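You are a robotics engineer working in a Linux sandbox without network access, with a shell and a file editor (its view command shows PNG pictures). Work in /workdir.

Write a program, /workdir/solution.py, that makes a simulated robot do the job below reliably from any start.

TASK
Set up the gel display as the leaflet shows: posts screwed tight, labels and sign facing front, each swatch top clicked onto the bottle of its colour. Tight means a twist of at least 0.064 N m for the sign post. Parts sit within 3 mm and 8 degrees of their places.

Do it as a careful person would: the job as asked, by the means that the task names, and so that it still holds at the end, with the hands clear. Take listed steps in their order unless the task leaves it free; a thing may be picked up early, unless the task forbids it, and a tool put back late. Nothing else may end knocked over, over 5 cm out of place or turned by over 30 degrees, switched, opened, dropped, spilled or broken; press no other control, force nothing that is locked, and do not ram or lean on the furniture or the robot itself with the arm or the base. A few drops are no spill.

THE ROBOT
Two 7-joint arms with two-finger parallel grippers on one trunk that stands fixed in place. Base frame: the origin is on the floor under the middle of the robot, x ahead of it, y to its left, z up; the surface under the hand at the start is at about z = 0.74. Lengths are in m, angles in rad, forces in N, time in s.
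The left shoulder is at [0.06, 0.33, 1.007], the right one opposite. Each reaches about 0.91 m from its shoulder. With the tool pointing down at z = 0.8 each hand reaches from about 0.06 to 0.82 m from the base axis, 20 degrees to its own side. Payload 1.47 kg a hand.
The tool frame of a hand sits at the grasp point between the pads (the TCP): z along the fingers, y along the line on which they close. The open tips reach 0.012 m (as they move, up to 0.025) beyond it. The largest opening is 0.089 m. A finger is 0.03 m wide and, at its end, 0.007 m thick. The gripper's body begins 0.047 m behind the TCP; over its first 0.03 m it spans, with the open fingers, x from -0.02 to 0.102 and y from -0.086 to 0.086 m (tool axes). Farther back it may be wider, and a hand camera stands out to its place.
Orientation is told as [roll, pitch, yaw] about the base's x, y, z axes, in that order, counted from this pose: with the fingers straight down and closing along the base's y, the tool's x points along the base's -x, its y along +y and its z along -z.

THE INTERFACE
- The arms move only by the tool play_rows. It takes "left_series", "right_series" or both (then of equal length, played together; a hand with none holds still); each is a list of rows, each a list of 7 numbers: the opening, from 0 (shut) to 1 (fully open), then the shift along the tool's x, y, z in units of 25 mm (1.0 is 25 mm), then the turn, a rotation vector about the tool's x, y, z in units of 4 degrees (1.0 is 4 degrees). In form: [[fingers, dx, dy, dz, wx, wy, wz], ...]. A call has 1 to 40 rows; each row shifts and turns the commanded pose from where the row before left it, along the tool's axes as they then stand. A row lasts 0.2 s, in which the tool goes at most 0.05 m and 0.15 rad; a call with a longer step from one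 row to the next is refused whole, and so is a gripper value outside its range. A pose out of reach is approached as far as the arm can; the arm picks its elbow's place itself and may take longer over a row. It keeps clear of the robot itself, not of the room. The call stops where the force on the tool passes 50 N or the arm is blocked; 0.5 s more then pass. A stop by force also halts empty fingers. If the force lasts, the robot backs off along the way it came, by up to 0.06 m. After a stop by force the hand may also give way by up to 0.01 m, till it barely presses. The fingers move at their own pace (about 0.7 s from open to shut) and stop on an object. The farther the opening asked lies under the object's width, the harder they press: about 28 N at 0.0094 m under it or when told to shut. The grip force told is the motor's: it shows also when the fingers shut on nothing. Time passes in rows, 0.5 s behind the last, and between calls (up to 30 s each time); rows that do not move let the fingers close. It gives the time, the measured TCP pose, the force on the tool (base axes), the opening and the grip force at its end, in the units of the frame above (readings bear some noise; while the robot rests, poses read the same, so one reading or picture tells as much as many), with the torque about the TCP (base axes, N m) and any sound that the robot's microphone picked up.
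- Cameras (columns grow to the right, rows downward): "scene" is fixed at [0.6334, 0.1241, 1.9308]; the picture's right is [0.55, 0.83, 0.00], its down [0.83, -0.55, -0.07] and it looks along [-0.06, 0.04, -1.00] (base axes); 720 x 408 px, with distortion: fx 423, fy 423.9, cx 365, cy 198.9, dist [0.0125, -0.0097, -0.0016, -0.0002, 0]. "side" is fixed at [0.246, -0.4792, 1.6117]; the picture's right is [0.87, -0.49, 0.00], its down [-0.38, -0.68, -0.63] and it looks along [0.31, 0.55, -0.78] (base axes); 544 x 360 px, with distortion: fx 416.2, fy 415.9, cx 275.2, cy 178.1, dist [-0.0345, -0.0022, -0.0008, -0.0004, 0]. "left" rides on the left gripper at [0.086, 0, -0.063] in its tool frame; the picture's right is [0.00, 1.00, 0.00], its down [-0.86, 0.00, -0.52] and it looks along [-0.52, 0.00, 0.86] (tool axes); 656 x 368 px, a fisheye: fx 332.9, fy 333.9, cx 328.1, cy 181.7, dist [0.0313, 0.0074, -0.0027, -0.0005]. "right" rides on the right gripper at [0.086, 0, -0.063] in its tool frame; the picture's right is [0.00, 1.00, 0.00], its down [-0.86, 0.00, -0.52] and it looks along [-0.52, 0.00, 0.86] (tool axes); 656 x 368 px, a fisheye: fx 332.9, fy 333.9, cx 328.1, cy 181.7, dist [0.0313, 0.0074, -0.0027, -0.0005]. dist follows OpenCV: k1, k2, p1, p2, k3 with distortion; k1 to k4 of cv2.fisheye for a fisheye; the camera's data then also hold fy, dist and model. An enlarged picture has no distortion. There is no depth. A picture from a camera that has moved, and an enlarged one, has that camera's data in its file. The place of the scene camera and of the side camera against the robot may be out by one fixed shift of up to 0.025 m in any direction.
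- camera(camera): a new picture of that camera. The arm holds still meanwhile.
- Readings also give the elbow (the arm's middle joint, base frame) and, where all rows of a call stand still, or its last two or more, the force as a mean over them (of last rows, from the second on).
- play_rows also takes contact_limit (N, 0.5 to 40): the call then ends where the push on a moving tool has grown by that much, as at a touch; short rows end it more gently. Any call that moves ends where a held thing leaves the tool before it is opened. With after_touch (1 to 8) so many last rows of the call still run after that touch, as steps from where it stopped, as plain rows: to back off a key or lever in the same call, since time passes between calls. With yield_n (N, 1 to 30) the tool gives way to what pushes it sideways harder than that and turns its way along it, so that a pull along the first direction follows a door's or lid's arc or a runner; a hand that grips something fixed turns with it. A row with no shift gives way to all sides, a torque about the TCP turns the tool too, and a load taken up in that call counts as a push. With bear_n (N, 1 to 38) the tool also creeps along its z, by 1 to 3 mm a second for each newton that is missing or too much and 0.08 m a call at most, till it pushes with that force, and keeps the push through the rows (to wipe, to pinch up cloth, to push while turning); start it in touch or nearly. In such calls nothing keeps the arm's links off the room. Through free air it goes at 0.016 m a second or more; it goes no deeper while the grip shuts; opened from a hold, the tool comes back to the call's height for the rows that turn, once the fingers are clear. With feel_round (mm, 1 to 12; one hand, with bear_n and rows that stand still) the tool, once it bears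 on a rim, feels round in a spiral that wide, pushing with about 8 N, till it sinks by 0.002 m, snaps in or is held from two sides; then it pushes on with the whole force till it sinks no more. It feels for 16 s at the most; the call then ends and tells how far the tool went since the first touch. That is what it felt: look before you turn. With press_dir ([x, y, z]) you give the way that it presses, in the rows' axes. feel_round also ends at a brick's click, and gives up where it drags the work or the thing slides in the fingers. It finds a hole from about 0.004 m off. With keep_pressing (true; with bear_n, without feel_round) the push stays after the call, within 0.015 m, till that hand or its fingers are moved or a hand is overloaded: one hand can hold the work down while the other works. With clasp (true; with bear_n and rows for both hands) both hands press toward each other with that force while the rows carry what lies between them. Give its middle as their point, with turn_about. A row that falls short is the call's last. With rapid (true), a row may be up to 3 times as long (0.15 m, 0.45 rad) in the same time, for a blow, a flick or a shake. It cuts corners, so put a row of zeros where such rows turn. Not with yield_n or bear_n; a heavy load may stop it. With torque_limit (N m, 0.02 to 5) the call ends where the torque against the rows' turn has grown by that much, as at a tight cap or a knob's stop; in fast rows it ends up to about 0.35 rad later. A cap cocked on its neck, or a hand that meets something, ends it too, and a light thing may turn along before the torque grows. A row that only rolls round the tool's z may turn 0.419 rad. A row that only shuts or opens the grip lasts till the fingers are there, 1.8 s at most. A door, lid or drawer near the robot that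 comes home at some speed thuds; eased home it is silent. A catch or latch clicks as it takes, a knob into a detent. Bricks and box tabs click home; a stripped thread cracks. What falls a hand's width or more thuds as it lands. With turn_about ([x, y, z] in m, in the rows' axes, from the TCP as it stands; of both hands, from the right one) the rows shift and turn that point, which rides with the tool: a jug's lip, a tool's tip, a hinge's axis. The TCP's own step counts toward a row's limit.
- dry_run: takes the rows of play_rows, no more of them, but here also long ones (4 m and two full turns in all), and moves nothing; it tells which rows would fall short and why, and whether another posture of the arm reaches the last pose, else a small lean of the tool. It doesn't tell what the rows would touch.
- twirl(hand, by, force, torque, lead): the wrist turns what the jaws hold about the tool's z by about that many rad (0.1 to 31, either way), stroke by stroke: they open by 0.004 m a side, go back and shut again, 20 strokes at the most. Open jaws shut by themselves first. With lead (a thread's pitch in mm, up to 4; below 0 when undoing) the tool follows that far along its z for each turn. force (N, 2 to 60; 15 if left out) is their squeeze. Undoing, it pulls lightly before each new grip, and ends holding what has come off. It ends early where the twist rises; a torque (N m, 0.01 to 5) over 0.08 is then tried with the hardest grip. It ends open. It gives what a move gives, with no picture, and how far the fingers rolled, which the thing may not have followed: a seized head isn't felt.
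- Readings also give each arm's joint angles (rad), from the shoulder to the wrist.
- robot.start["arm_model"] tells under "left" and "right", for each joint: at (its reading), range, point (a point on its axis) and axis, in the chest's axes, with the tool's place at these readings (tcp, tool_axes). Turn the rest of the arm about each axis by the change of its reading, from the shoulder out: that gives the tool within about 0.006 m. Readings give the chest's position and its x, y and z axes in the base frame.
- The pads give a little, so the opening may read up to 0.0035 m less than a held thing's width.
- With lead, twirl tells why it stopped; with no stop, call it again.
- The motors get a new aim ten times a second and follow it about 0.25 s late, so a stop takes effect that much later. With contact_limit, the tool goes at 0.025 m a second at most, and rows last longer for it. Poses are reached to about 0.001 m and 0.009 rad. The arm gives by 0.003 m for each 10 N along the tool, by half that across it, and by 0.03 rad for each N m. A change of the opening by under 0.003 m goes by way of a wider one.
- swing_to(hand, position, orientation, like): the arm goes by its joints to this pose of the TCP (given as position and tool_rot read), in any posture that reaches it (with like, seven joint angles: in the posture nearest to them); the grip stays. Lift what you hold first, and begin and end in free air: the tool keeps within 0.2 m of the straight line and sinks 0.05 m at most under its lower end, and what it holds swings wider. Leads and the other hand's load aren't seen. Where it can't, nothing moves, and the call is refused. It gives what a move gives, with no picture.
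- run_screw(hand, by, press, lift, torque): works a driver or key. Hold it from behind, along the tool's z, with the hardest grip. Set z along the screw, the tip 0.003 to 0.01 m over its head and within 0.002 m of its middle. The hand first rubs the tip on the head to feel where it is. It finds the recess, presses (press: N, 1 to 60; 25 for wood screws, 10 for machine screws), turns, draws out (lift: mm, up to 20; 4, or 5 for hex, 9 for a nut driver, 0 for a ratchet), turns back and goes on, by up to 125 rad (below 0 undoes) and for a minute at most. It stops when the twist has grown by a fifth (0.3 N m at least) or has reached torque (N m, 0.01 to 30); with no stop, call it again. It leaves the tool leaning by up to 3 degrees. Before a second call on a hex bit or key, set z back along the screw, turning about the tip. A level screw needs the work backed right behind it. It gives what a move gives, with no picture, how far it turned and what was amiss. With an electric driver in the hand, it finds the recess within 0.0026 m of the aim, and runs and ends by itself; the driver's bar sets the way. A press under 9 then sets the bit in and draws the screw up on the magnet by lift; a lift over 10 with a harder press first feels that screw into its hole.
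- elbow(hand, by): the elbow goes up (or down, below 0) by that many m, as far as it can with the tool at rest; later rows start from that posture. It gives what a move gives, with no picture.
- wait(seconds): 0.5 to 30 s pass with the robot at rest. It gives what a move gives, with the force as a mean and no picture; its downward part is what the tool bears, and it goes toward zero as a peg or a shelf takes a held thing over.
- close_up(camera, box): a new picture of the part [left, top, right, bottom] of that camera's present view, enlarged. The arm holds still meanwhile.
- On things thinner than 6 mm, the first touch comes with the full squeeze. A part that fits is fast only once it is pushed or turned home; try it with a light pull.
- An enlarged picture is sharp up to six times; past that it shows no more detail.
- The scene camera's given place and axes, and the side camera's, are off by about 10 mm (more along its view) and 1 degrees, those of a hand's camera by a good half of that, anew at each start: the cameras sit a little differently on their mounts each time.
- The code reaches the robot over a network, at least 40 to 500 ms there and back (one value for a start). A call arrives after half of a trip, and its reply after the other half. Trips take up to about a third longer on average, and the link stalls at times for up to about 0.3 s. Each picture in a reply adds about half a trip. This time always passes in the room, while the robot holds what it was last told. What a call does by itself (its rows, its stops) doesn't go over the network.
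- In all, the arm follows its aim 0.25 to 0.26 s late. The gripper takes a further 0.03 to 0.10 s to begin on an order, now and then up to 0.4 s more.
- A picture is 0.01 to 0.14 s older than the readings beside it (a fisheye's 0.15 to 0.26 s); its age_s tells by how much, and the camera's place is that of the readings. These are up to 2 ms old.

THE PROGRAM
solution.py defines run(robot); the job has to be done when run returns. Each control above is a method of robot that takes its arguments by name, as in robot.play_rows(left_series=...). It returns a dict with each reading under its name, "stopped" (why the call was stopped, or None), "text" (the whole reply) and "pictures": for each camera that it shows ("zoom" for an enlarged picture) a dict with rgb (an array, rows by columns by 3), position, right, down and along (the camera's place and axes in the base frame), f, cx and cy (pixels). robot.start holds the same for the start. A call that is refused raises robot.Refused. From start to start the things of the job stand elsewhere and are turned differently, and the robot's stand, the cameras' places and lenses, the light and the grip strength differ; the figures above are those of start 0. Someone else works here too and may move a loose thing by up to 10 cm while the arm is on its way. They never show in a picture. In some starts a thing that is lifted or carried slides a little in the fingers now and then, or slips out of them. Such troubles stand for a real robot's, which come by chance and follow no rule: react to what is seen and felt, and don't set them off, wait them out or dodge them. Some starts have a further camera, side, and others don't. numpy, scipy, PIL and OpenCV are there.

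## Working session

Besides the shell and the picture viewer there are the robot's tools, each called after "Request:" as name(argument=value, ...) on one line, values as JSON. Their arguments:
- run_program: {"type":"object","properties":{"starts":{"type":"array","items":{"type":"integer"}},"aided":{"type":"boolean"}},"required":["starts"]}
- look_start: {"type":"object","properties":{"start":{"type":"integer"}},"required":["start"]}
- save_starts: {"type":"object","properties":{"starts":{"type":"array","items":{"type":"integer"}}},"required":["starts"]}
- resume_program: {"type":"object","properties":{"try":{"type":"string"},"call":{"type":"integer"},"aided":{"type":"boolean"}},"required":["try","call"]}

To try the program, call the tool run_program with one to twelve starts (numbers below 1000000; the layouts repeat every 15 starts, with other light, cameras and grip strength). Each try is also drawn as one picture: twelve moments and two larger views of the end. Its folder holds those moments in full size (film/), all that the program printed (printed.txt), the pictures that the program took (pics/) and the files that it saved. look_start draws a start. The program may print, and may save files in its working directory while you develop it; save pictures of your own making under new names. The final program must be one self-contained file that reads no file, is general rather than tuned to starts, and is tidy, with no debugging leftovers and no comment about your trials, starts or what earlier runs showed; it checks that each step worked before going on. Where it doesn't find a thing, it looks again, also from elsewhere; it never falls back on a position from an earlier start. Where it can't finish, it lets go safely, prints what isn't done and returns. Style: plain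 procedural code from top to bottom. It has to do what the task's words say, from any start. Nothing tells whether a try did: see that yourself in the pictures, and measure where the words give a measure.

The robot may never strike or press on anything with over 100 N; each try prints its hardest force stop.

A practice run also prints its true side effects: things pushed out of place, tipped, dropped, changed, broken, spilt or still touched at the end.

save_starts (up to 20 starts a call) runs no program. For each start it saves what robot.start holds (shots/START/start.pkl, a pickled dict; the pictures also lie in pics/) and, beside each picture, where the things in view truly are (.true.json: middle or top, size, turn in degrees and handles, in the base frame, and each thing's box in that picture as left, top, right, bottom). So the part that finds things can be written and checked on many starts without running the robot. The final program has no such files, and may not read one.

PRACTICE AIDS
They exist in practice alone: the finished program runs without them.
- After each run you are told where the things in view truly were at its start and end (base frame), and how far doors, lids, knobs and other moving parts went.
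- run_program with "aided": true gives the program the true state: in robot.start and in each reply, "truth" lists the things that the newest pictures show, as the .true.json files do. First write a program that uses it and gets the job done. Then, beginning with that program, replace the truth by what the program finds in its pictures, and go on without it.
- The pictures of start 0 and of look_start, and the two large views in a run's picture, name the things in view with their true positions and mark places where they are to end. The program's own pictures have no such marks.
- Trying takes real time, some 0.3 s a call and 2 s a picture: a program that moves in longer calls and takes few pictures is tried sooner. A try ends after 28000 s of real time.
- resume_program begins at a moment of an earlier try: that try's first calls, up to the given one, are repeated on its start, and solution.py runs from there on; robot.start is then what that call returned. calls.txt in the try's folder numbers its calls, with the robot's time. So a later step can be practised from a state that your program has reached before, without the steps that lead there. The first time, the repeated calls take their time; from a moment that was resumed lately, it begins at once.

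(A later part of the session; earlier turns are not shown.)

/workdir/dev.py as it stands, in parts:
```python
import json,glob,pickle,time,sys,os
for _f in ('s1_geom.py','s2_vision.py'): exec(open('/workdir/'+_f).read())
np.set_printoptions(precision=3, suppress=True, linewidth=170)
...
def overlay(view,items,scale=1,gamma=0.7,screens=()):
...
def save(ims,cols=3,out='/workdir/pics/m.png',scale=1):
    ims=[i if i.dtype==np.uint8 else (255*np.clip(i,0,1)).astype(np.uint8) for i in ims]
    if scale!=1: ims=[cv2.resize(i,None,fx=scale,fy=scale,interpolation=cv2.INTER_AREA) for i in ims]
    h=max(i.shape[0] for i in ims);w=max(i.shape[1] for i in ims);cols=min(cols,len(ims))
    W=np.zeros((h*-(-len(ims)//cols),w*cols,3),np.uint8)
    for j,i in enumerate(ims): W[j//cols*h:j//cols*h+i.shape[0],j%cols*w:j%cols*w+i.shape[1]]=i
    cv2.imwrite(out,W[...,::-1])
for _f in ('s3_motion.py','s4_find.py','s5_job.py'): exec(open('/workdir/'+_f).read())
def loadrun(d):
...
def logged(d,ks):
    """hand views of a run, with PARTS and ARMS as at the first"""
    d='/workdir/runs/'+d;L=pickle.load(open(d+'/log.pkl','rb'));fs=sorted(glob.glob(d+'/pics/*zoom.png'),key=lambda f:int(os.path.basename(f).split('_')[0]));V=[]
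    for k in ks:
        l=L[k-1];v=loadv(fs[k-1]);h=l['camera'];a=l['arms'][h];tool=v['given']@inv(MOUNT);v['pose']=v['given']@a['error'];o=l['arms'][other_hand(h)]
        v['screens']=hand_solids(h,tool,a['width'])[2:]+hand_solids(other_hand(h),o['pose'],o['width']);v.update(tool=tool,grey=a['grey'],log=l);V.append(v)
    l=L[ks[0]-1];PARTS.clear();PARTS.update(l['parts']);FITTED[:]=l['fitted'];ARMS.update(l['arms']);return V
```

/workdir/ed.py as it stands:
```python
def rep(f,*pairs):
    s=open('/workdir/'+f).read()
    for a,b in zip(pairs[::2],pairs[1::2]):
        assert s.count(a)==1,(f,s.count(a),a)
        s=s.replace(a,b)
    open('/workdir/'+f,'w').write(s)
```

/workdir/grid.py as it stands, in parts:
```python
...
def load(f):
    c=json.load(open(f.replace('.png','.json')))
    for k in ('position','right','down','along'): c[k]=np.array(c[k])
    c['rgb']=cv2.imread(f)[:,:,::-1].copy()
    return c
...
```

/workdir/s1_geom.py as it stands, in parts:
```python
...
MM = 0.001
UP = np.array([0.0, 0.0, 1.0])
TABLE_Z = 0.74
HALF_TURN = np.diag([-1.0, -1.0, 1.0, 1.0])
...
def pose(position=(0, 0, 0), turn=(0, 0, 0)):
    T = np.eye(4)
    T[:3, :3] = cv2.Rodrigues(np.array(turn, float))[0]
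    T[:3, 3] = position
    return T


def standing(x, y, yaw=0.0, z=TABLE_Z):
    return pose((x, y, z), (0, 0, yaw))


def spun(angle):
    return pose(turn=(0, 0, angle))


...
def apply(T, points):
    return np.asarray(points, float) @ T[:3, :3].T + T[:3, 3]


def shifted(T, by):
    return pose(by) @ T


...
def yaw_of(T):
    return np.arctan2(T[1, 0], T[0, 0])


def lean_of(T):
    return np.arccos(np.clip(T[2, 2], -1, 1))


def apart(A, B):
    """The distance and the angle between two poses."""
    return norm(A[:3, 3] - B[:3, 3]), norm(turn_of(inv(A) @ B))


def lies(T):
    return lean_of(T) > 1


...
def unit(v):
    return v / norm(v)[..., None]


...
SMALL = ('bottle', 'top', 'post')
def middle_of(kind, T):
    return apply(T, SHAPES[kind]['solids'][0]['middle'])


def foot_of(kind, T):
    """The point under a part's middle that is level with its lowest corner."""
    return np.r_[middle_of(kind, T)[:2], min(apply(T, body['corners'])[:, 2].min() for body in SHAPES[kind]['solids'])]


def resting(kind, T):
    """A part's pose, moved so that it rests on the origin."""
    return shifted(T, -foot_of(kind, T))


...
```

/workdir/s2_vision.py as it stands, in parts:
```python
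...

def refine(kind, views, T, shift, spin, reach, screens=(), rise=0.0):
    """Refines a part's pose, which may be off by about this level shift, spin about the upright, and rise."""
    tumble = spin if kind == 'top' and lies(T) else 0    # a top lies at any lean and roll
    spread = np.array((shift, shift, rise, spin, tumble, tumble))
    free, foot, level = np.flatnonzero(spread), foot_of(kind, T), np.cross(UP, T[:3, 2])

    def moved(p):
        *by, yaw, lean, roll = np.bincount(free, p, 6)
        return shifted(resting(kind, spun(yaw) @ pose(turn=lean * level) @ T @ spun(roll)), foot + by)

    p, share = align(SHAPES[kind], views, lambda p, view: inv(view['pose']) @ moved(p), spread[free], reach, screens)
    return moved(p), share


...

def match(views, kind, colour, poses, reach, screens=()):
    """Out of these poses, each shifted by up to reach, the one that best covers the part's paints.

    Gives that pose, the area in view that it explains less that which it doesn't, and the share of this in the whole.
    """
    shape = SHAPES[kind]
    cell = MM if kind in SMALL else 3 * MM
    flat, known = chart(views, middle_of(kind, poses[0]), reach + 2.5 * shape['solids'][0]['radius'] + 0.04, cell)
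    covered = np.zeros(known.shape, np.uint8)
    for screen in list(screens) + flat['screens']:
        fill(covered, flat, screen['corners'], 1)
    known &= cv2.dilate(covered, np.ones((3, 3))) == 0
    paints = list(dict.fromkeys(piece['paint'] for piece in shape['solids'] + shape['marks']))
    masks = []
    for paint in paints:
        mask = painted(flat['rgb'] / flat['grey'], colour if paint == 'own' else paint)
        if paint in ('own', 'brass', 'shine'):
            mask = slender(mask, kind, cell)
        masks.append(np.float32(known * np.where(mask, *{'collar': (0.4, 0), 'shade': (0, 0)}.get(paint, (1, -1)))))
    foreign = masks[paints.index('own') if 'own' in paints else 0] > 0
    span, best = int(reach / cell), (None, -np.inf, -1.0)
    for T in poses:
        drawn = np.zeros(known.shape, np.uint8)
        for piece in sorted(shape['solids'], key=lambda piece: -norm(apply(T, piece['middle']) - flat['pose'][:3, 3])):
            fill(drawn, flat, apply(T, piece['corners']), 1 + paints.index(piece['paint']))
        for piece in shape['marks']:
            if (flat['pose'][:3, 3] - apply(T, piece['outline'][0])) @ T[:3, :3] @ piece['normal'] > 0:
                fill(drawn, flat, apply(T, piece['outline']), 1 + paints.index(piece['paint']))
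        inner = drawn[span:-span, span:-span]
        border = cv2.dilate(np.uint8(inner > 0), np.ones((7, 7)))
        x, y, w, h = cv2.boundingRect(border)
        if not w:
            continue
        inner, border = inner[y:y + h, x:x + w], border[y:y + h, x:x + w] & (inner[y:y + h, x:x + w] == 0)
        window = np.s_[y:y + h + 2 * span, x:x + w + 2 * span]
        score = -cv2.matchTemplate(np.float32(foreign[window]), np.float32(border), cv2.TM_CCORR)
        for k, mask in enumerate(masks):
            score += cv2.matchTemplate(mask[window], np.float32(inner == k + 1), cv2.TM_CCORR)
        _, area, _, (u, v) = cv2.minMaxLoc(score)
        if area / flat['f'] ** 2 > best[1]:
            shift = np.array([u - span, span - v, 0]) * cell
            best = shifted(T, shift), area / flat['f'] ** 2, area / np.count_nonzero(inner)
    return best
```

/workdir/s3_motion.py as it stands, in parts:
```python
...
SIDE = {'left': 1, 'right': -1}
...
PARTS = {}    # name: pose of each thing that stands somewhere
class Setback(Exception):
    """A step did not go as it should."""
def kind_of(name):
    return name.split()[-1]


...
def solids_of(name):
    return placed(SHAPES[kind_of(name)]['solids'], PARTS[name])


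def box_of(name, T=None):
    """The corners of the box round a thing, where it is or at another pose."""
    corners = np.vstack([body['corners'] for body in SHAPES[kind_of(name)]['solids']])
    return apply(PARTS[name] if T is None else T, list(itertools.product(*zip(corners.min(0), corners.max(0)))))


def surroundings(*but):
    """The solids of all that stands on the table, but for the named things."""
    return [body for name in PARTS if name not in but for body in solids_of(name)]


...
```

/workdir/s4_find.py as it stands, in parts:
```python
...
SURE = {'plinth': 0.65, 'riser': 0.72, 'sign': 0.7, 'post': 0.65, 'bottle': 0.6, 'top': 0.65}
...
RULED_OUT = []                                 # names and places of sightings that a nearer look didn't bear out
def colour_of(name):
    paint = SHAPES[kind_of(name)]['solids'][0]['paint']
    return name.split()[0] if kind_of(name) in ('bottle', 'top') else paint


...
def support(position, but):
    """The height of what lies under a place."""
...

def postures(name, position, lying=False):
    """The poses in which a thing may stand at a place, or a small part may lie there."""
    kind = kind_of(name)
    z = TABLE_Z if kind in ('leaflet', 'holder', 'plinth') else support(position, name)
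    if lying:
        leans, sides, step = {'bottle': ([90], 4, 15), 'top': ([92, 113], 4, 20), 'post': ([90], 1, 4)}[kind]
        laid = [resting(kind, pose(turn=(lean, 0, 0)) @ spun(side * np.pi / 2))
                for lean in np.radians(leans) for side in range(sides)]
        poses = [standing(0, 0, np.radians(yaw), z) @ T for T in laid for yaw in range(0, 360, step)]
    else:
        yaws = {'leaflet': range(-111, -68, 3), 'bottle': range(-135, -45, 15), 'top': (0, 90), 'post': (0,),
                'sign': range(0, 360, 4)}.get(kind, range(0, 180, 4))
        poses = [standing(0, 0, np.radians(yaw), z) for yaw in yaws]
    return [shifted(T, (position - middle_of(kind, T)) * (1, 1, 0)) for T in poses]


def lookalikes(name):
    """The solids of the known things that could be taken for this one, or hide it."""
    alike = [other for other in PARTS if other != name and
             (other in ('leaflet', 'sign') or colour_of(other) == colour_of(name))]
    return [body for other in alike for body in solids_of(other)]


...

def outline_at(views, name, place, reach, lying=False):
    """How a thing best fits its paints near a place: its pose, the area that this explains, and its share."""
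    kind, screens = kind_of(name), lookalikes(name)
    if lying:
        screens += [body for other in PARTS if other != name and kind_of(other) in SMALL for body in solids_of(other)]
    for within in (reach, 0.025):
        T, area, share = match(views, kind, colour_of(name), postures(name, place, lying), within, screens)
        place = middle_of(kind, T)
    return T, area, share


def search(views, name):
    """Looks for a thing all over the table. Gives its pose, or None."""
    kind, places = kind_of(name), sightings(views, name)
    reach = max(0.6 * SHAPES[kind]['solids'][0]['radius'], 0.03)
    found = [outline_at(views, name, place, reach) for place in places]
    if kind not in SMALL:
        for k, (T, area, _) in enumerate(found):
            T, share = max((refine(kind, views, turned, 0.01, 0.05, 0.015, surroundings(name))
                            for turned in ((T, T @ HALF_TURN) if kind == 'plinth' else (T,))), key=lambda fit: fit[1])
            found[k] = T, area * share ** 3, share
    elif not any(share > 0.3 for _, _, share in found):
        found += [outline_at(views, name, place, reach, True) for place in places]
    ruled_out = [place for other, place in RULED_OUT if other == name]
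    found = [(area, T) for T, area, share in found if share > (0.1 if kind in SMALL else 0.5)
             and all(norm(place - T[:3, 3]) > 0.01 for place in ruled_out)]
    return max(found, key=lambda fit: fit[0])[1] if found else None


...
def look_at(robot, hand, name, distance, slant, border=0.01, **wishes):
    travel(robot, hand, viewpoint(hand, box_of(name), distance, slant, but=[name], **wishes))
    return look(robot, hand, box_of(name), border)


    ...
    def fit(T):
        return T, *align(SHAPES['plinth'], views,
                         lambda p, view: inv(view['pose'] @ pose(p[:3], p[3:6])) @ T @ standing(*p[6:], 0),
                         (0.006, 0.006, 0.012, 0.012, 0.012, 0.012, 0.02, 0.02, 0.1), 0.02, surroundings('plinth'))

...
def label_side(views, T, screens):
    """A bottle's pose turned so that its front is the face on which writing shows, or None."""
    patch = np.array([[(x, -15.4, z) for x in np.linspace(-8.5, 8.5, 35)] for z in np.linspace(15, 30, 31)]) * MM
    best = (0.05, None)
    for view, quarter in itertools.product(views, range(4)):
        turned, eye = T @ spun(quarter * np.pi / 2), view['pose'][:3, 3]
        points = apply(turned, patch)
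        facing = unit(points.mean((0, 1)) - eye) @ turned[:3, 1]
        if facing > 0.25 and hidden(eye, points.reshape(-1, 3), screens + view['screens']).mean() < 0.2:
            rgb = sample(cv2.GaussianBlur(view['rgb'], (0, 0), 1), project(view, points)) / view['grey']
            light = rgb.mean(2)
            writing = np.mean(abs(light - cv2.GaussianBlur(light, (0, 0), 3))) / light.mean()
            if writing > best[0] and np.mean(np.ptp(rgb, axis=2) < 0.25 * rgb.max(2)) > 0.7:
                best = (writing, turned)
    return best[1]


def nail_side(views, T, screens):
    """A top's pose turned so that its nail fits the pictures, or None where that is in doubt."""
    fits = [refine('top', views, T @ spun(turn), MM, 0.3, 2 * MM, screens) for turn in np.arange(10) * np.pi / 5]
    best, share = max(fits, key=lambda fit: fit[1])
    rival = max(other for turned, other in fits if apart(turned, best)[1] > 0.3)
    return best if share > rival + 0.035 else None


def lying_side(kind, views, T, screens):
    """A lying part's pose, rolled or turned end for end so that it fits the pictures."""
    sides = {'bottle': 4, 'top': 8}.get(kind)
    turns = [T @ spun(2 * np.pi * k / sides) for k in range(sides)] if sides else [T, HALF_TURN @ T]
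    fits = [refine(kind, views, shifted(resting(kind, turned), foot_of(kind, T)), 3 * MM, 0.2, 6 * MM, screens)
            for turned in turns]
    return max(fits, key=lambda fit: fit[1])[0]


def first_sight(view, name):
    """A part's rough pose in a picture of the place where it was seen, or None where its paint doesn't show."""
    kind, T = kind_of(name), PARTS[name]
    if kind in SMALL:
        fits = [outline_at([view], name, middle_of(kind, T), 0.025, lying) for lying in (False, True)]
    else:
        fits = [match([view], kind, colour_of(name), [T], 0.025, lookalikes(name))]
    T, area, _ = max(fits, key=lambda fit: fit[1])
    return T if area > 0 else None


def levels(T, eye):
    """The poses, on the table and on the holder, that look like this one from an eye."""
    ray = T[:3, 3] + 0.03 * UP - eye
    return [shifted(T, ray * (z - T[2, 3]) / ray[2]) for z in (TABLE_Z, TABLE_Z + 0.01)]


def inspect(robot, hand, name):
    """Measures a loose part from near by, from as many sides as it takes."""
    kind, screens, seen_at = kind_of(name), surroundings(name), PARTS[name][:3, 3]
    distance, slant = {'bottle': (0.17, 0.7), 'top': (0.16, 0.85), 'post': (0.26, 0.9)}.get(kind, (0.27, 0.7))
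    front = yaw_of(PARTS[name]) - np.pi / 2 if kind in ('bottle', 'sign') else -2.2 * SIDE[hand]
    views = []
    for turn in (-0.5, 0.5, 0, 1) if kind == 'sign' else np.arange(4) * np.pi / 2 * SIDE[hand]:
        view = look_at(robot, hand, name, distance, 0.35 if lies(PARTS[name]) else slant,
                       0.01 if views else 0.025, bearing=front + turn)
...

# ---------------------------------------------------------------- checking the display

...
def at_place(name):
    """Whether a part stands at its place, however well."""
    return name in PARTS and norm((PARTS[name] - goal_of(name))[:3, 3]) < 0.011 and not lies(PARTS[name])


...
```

View /workdir/pics/m.png

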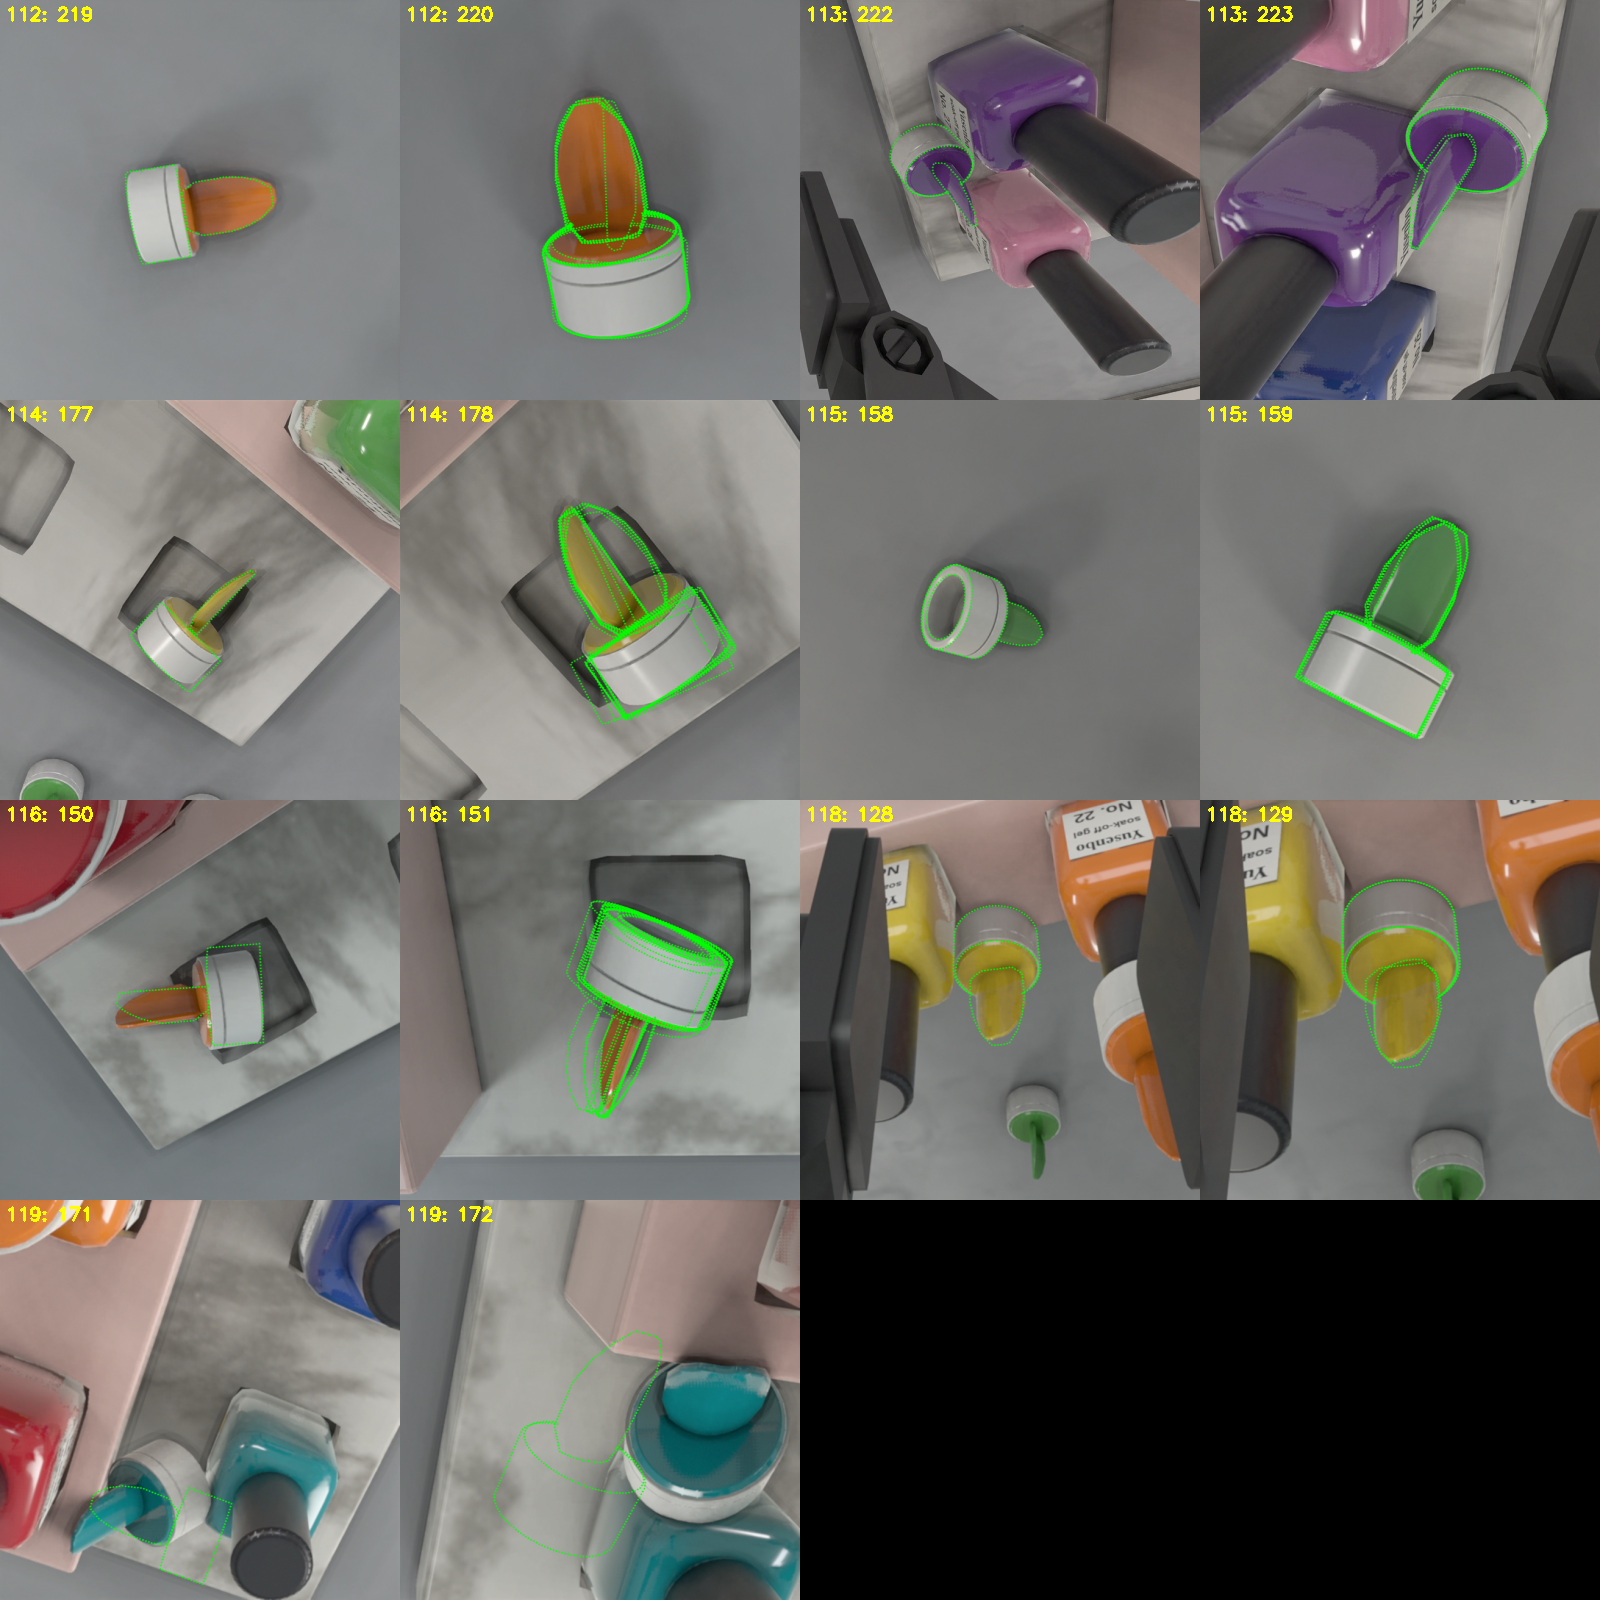

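```bash
cd /workdir && mkdir -p old/c8a && cp s?_*.py old/c8a/ && cat > p1.py <<'EOF'
from ed import rep
rep('s1_geom.py', '''def lies(T):
    return lean_of(T) > 1
''', '''def leans(T):
    return lean_of(T) > 0.15
''')
rep('s2_vision.py', '''def refine(kind, views, T, shift, spin, reach, screens=(), rise=0.0):
    """Refines a part's pose, which may be off by about this level shift, spin about the upright, and rise."""
    tumble = spin if kind == 'top' and lies(T) else 0    # a top lies at any lean and roll
    spread = np.array((shift, shift, rise, spin, tumble, tumble))
    free, foot, level = np.flatnonzero(spread), foot_of(kind, T), np.cross(UP, T[:3, 2])

    def moved(p):
        *by, yaw, lean, roll = np.bincount(free, p, 6)
        return shifted(resting(kind, spun(yaw) @ pose(turn=lean * level) @ T @ spun(roll)), foot + by)
''', '''def refine(kind, views, T, shift, spin, reach, screens=(), rise=0.0, tip=0.0):
    """Refines a part's pose, which may be off by about this level shift, spin about the upright, rise and tip."""
    spread = np.array((shift, shift, rise, tip, tip, spin))
    free, middle = np.flatnonzero(spread), middle_of(kind, T)

    def moved(p):
        by, turn = np.bincount(free, p, 6).reshape(2, 3)
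        return pose(middle + by, turn) @ shifted(T, -middle)
''',
'''def match(views, kind, colour, poses, reach, screens=()):
    """Out of these poses, each shifted by up to reach, the one that best covers the part's paints.

    Gives that pose, the area in view that it explains less that which it doesn't, and the share of this in the whole.
    """''', '''def matches(views, kind, colour, poses, reach, screens=()):
    """Shifts each of these poses, by up to reach, to where it best covers the part's paints.

    Gives each pose, the area in view that it explains less that which it doesn't, and the share of this in the whole.
    """''',
'''    span, best = int(reach / cell), (None, -np.inf, -1.0)
''', '''    span, fits = int(reach / cell), []
''',
'''        if not w:
            continue
''', '''        if not w:
            fits.append((T, -np.inf, -1.0))
            continue
''',
'''        if area / flat['f'] ** 2 > best[1]:
            shift = np.array([u - span, span - v, 0]) * cell
            best = shifted(T, shift), area / flat['f'] ** 2, area / np.count_nonzero(inner)
    return best
''', '''        shift = np.array([u - span, span - v, 0]) * cell
        fits.append((shifted(T, shift), area / flat['f'] ** 2, area / np.count_nonzero(inner)))
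    return fits


def best(fits):
    """Out of fits, each a pose and its merit, the best."""
    return max(fits, key=lambda fit: fit[1])


def crossing(eyes, points):
    """The place nearest to the rays from these eyes through these points."""
    across = [np.eye(3) * 1.001 - np.outer(way, way) for way in unit(np.subtract(points, eyes))]
    return np.linalg.solve(sum(across), sum(A @ point for A, point in zip(across, points)))
''')
rep('s4_find.py', '''def postures(name, position, lying=False):
    """The poses in which a thing may stand at a place, or a small part may lie there."""
    kind = kind_of(name)
    z = TABLE_Z if kind in ('leaflet', 'holder', 'plinth') else support(position, name)
    if lying:
        leans, sides, step = {'bottle': ([90], 4, 15), 'top': ([92, 113], 4, 20), 'post': ([90], 1, 4)}[kind]
        laid = [resting(kind, pose(turn=(lean, 0, 0)) @ spun(side * np.pi / 2))
                for lean in np.radians(leans) for side in range(sides)]
        poses = [standing(0, 0, np.radians(yaw), z) @ T for T in laid for yaw in range(0, 360, step)]
''', '''def toppled(kind, angles):
    """A small part's poses on the origin, with its axis at these angles (degrees) from the upright."""
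    sides, step = {'bottle': (4, 15), 'top': (4, 20), 'post': (1, 4)}[kind]
    laid = [resting(kind, pose(turn=(lean, 0, 0)) @ spun(side * np.pi / 2))
            for lean in np.radians(angles) for side in range(sides)]
    return [spun(np.radians(yaw)) @ T for T in laid for yaw in range(0, 360, step)]


def postures(name, position, lying=False):
    """The poses in which a thing may stand at a place, or a small part may lie there."""
    kind = kind_of(name)
    z = TABLE_Z if kind in ('leaflet', 'holder', 'plinth') else support(position, name)
    if lying:
        poses = [shifted(T, z * UP) for T in toppled(kind, (92, 113) if kind == 'top' else (90,))]
''',
'''def outline_at(views, name, place, reach, lying=False):
    """How a thing best fits its paints near a place: its pose, the area that this explains, and its share."""
    kind, screens = kind_of(name), lookalikes(name)
    if lying:
        screens += [body for other in PARTS if other != name and kind_of(other) in SMALL for body in solids_of(other)]
    for within in (reach, 0.025):
        T, area, share = match(views, kind, colour_of(name), postures(name, place, lying), within, screens)
''', '''def outline_at(views, name, place, reach, lying=False):
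    """How a thing best fits its paints near a place: its pose, the area that this explains, and its share."""
    kind, screens = kind_of(name), lookalikes(name, SMALL if lying else ())
    for within in (reach, 0.025):
        T, area, share = best(matches(views, kind, colour_of(name), postures(name, place, lying), within, screens))
''',
'''def lookalikes(name):
    """The solids of the known things that could be taken for this one, or hide it."""
    alike = [other for other in PARTS if other != name and
             (other in ('leaflet', 'sign') or colour_of(other) == colour_of(name))]
''', '''def lookalikes(name, kinds=()):
    """The solids of the known things that could be taken for this one or hide it, and of those of these kinds."""
    alike = [other for other in PARTS if other != name and
             (kind_of(other) in ('leaflet', 'sign', *kinds) or colour_of(other) == colour_of(name))]
''',
'''            T, share = max((refine(kind, views, turned, 0.01, 0.05, 0.015, surroundings(name))
                            for turned in ((T, T @ HALF_TURN) if kind == 'plinth' else (T,))), key=lambda fit: fit[1])
''', '''            T, share = best(refine(kind, views, turned, 0.01, 0.05, 0.015, surroundings(name))
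                            for turned in ((T, T @ HALF_TURN) if kind == 'plinth' else (T,)))
''',
'''    found = [(area, T) for T, area, share in found if''', '''    found = [(T, area) for T, area, share in found if''',
'''    return max(found, key=lambda fit: fit[0])[1] if found else None''', '''    return best(found)[0] if found else None''',
'''    best = (0.05, None)
    for view, quarter''', '''    fits = [(None, 0.05)]
    for view, quarter''',
'''            if writing > best[0] and np.mean(np.ptp(rgb, axis=2) < 0.25 * rgb.max(2)) > 0.7:
                best = (writing, turned)
    return best[1]
''', '''            if np.mean(np.ptp(rgb, axis=2) < 0.25 * rgb.max(2)) > 0.7:
                fits.append((turned, writing))
    return best(fits)[0]
''',
'''    best, share = max(fits, key=lambda fit: fit[1])
    rival = max(other for turned, other in fits if apart(turned, best)[1] > 0.3)
    return best if share > rival + 0.035 else None
''', '''    T, share = best(fits)
    rival = max(other for turned, other in fits if apart(turned, T)[1] > 0.3)
    return T if share > max(rival + 0.035, SURE['top']) else None
''',
'''def lying_side(kind, views, T, screens):
    """A lying part's pose, rolled or turned end for end so that it fits the pictures."""
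    sides = {'bottle': 4, 'top': 8}.get(kind)
    turns = [T @ spun(2 * np.pi * k / sides) for k in range(sides)] if sides else [T, HALF_TURN @ T]
    fits = [refine(kind, views, shifted(resting(kind, turned), foot_of(kind, T)), 3 * MM, 0.2, 6 * MM, screens)
            for turned in turns]
    return max(fits, key=lambda fit: fit[1])[0]


''', '',
'''        fits = [match([view], kind, colour_of(name), [T], 0.025, lookalikes(name))]
    T, area, _ = max(fits, key=lambda fit: fit[1])
''', '''        fits = matches([view], kind, colour_of(name), [T], 0.025, lookalikes(name))
    T, area, _ = best(fits)
''',
'''< 0.011 and not lies(PARTS[name])''', '''< 0.011 and lean_of(PARTS[name]) < 1''')
s=open('s4_find.py').read()
a=s.index('def inspect(');b=s.index('# ---------------------------------------------------------------- checking the display')
s=s[:a]+'''def measure_standing(robot, hand, name):
    """Measures a part that stands, from as many sides as it takes. Tells whether its place and front were made out."""
    kind, screens = kind_of(name), surroundings(name)
    distance, slant = {'bottle': (0.17, 0.7), 'top': (0.16, 0.85), 'post': (0.26, 0.9)}.get(kind, (0.27, 0.7))
    front = yaw_of(PARTS[name]) - np.pi / 2 if kind in ('bottle', 'sign') else -2.2 * SIDE[hand]
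    spin = {'bottle': 0.2, 'top': 0, 'post': 0}.get(kind, 0.03)
    views = []
    for turn in (-0.5, 0.5, 0, 1) if kind == 'sign' else np.arange(4) * np.pi / 2 * SIDE[hand]:
        view = look_at(robot, hand, name, distance, slant, 0.01 if views else 0.025, bearing=front + turn)
        T = PARTS[name] if views else first_sight(view, name)
        if T is None or leans(T):
            break
        starts = [T]
        if kind in ('post', 'sign'):
            away = unit((T - view['pose'])[:3, 3] * (1, 1, 0))
            starts += levels(T, views[0]['pose'][:3, 3]) if views else [shifted(T, k * MM * away) for k in (-7, 7)]
        T, share = best(refine(kind, views + [view], start, 3 * MM, spin, 4 * MM, screens) for start in starts)
        if share < (0.4 if kind == 'top' else SURE[kind]):
            continue
        views.append(view)
        PARTS[name] = T
        if kind == 'bottle':
            T = label_side(views, T, screens)
        elif len(views) < 2 and kind != 'riser':
            continue
        elif kind == 'top':
            T = nail_side(views, T, screens)
        if T is not None:
            PARTS[name] = refine(kind, views, T, MM, spin, 1.5 * MM, screens)[0]
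            return True
    return False


def fallen_pose(views, name):
    """The pose of a small part that lies or leans anyhow, and its share of edges, from pictures of several sides."""
    kind, screens = kind_of(name), surroundings(name)
    eyes, middle = [view['pose'][:3, 3] for view in views], middle_of(kind, PARTS[name])
    turns = toppled(kind, {'bottle': (8, 30, 60, 75, 90, 105), 'top': (10, 30, 50, 70, 92, 113, 135, 160),
                           'post': (68, 80, 90, 100, 112)}[kind])
    for reach in (0.035, 0.008):
        poses = [shifted(T, middle - middle_of(kind, T)) for T in turns]
        found = zip(*(matches([view], kind, colour_of(name), poses, reach, lookalikes(name, SMALL)) for view in views))
        starts = []
        for fits in sorted(found, key=lambda fits: -sum(area for _, area, _ in fits))[:10]:
            middles = [middle_of(kind, T) for T, _, _ in fits]
            starts.append(shifted(fits[0][0], crossing(eyes, middles) - middles[0]))
        middle = middle_of(kind, starts[0])
    for reach in (5 * MM, 3 * MM):
        T, share = best(refine(kind, views, start, 3 * MM, 0.2, reach, screens, 3 * MM, 0.2) for start in starts)
        starts = [T @ spun(k * np.pi / 4) for k in range(1 if kind == 'post' else 8)]
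    above = foot_of(kind, T)[2] - TABLE_Z
    return shifted(T, -above * UP if above < 2 * MM else 0 * UP), share


def measure_fallen(robot, hand, name):
    """Measures a small part from three sides above it. Tells whether it was made out."""
    distance, border = (0.3, 0.07) if kind_of(name) == 'post' else (0.18, 0.035)
    views = [look_at(robot, hand, name, distance, 0.35, border, bearing=turn * SIDE[hand]) for turn in (-2.1, 0, 2.1)]
    T, share = fallen_pose(views, name)
    if share > SURE[kind_of(name)]:
        PARTS[name] = T
    return share > SURE[kind_of(name)]


def inspect(robot, hand, name):
    """Measures a loose part from near by. Tells whether it stands, with its front known."""
    seen_at = PARTS[name][:3, 3]
    if measure_standing(robot, hand, name):
        return True
    if kind_of(name) not in SMALL or not measure_fallen(robot, hand, name):
        RULED_OUT.append((name, seen_at))
        raise Setback(f'the {name} is not where it was seen')
    return False


'''+s[b:]
open('s4_find.py','w').write(s)
EOF
python3 p1.py; grep -n "lies(\|match(\|best" s?_*.py | grep -v "best(" | cut -c1-150
cat > t41.py <<'EOF'
exec(open("dev.py").read())
for s in sys.argv[2:]:
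    d=f'runs/{sys.argv[1]}_start{s}';L=pickle.load(open(d+'/log.pkl','rb'))
    print(s,[(k+1,l['camera'][0],l['chain'][1][:5] if 'inspect' not in l['chain'] else '') for k,l in enumerate(L) if ('inspect' in l['chain'] or 'close_on' in l['chain'])][-14:])
EOF
python3 t41.py 028 112 113 114 115 116 118 119
```

```text
s2_vision.py:191:    """Shifts each of these poses, by up to reach, to where it best covers the part's paints.
s2_vision.py:236:    """Out of fits, each a pose and its merit, the best."""
s3_motion.py:309:    around, screens, best = obstacles(hand), surroundings(*but), (0, None)
s3_motion.py:322:        if share > best[0] + 0.05:
s3_motion.py:323:            best = (share, T)
s3_motion.py:324:    if best[1] is None:
s3_motion.py:326:    return best[1]
s4_find.py:100:    """How a thing best fits its paints near a place: its pose, the area that this explains, and its share."""
s5_job.py:151:    if lies(PARTS[name]):
s5_job.py:197:    spin = 0.2 if lies(PARTS[name]) else {'post': 0, 'bottle': 0, 'top': 0.05}.get(kind, 0.01)
s5_job.py:201:    if kind == 'top' and not lies(T):    # this look and the earlier ones tell its turn equally well
s5_job.py:256:    best = (None, 0.0)
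s5_job.py:264:        if best[0] is None or share > best[1] + 0.05:
s5_job.py:265:            best = held(p), share
s5_job.py:268:    return *best, views
s5_job.py:323:    if not lies(T):
s5_job.py:392:    best = cost.argmin()
s5_job.py:393:    poses = [standing(m.real, m.imag, np.angle(w)) for m, w in zip(middles[:, best], ways[:, best])]
s5_job.py:394:    return (peg[best].real, peg[best].imag, 0), poses, sorted(name for name in in_way if in_way[name][best])
112 [(204, 'r', ''), (205, 'r', 'look'), (207, 'r', ''), (208, 'r', ''), (209, 'r', 'look'), (211, 'r', ''), (212, 'r', ''), (213, 'r', 'look'), (215, 'r', ''), (216, 'r', ''), (217, 'r', 'look'), (219, 'r', ''), (220, 'r', ''), (221, 'r', 'look')]
113 [(180, 'r', ''), (181, 'r', ''), (182, 'r', 'look'), (185, 'r', ''), (186, 'r', ''), (187, 'r', 'look'), (195, 'r', ''), (196, 'r', ''), (204, 'r', ''), (205, 'r', ''), (213, 'r', ''), (214, 'r', ''), (222, 'r', ''), (223, 'r', '')]
114 [(138, 'r', ''), (139, 'r', 'look'), (147, 'r', ''), (148, 'r', ''), (149, 'r', 'look'), (157, 'r', ''), (158, 'r', ''), (159, 'r', 'look'), (167, 'r', ''), (168, 'r', ''), (169, 'r', 'look'), (177, 'r', ''), (178, 'r', ''), (179, 'r', 'look')]
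115 [(125, 'r', ''), (126, 'r', 'look'), (128, 'r', ''), (129, 'r', ''), (130, 'r', 'look'), (138, 'r', ''), (139, 'r', ''), (140, 'r', 'look'), (148, 'r', ''), (149, 'r', ''), (150, 'r', 'look'), (158, 'r', ''), (159, 'r', ''), (160, 'r', 'look')]
116 [(103, 'r', ''), (113, 'r', ''), (114, 'r', ''), (115, 'r', 'look'), (125, 'r', ''), (126, 'r', ''), (127, 'r', ''), (128, 'r', ''), (138, 'r', ''), (139, 'r', ''), (140, 'r', 'look'), (150, 'r', ''), (151, 'r', ''), (152, 'r', 'look')]
118 [(87, 'r', ''), (88, 'r', ''), (89, 'r', 'look'), (97, 'r', ''), (98, 'r', ''), (106, 'r', ''), (107, 'r', ''), (108, 'r', ''), (116, 'r', ''), (117, 'r', ''), (118, 'r', ''), (119, 'r', ''), (128, 'r', ''), (129, 'r', '')]
119 [(134, 'l', ''), (135, 'l', ''), (143, 'l', ''), (144, 'l', ''), (145, 'l', ''), (146, 'l', ''), (155, 'l', ''), (156, 'l', ''), (157, 'l', ''), (158, 'l', ''), (171, 'l', ''), (172, 'l', ''), (173, 'l', ''), (174, 'l', '')]
```

```bash
cd /workdir && export OMP_NUM_THREADS=1 && grep -c "def fallen_pose" s4_find.py && cat > t42.py <<'EOF'
exec(open("dev.py").read())
from multiprocessing import Pool
C=[('112','orange top',[219,220]),('113','purple top',[222,223,213]),('114','yellow top',[177,178,179]),('115','green top',[158,159]),('116','orange top',[150,151,125]),('118','yellow top',[128,129,116]),('119','teal top',[171,172,173])]
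def one(c):
    s,name,ks=c
    V=logged('028_start'+s,ks);t0=time.process_time()
    T,share=fallen_pose(V,name)
    t=V[0]['log']['truth'].get([n for n in V[0]['log']['truth'] if name.split()[0] in n and 'top' in n][0]) if name.split()[0] in('red','orange','yellow') else None
    mid=apply(T,box_of(name,np.eye(4)).mean(0))
    print(s,f'share {share:.2f} lean {np.degrees(lean_of(T)):.0f} mid',(mid*1000).round(1),'foot',(foot_of('top',T)[2]*1000).round(1),'collar z',(middle_of('top',T)[2]*1000).round(1),t and (t['centre'],t['tilt'],t['foot_top_z']),f'cpu {time.process_time()-t0:.0f}',flush=True)
    return s,name,ks,T,[cv2.resize(overlay(v,[('top',T)],screens=surroundings(name)),(300,300),interpolation=cv2.INTER_AREA) for v in (V*2)[:3]]
with Pool(2) as p: R=p.map(one,C,1)
pickle.dump([r[:4] for r in R],open('fallen.pkl','wb'))
save([i for r in R for i in r[4]],6)
EOF
python3 t42.py
```

```text
1
112 share 0.90 lean 88 mid [ 438.3 -282.2  752.8] foot 740.0 collar z 752.3 ([0.438, -0.282, 0.752], 90, [0.738, 0.766]) cpu 5
113 share 0.90 lean 1 mid [528.7 -95.4 780.3] foot 762.1 collar z 768.5 None cpu 8
114 share 0.64 lean 87 mid [564.  -45.6 767.4] foot 754.6 collar z 766.8 ([0.564, -0.045, 0.767], 86, [0.751, 0.783]) cpu 8
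115 share 0.84 lean 118 mid [ 439.1 -286.2  749.9] foot 740.0 collar z 755.5 None cpu 5
116 share 0.94 lean 84 mid [421.1 -98.  768.2] foot 754.5 collar z 767.0 ([0.42, -0.099, 0.768], 83, [0.751, 0.785]) cpu 7
118 share 0.79 lean 2 mid [489.5 -18.8 822.2] foot 803.7 collar z 810.5 ([0.488, -0.019, 0.822], 0, [0.804, 0.841]) cpu 7
119 share 0.89 lean 39 mid [568.   66.6 798. ] foot 776.5 collar z 788.9 None cpu 6
```

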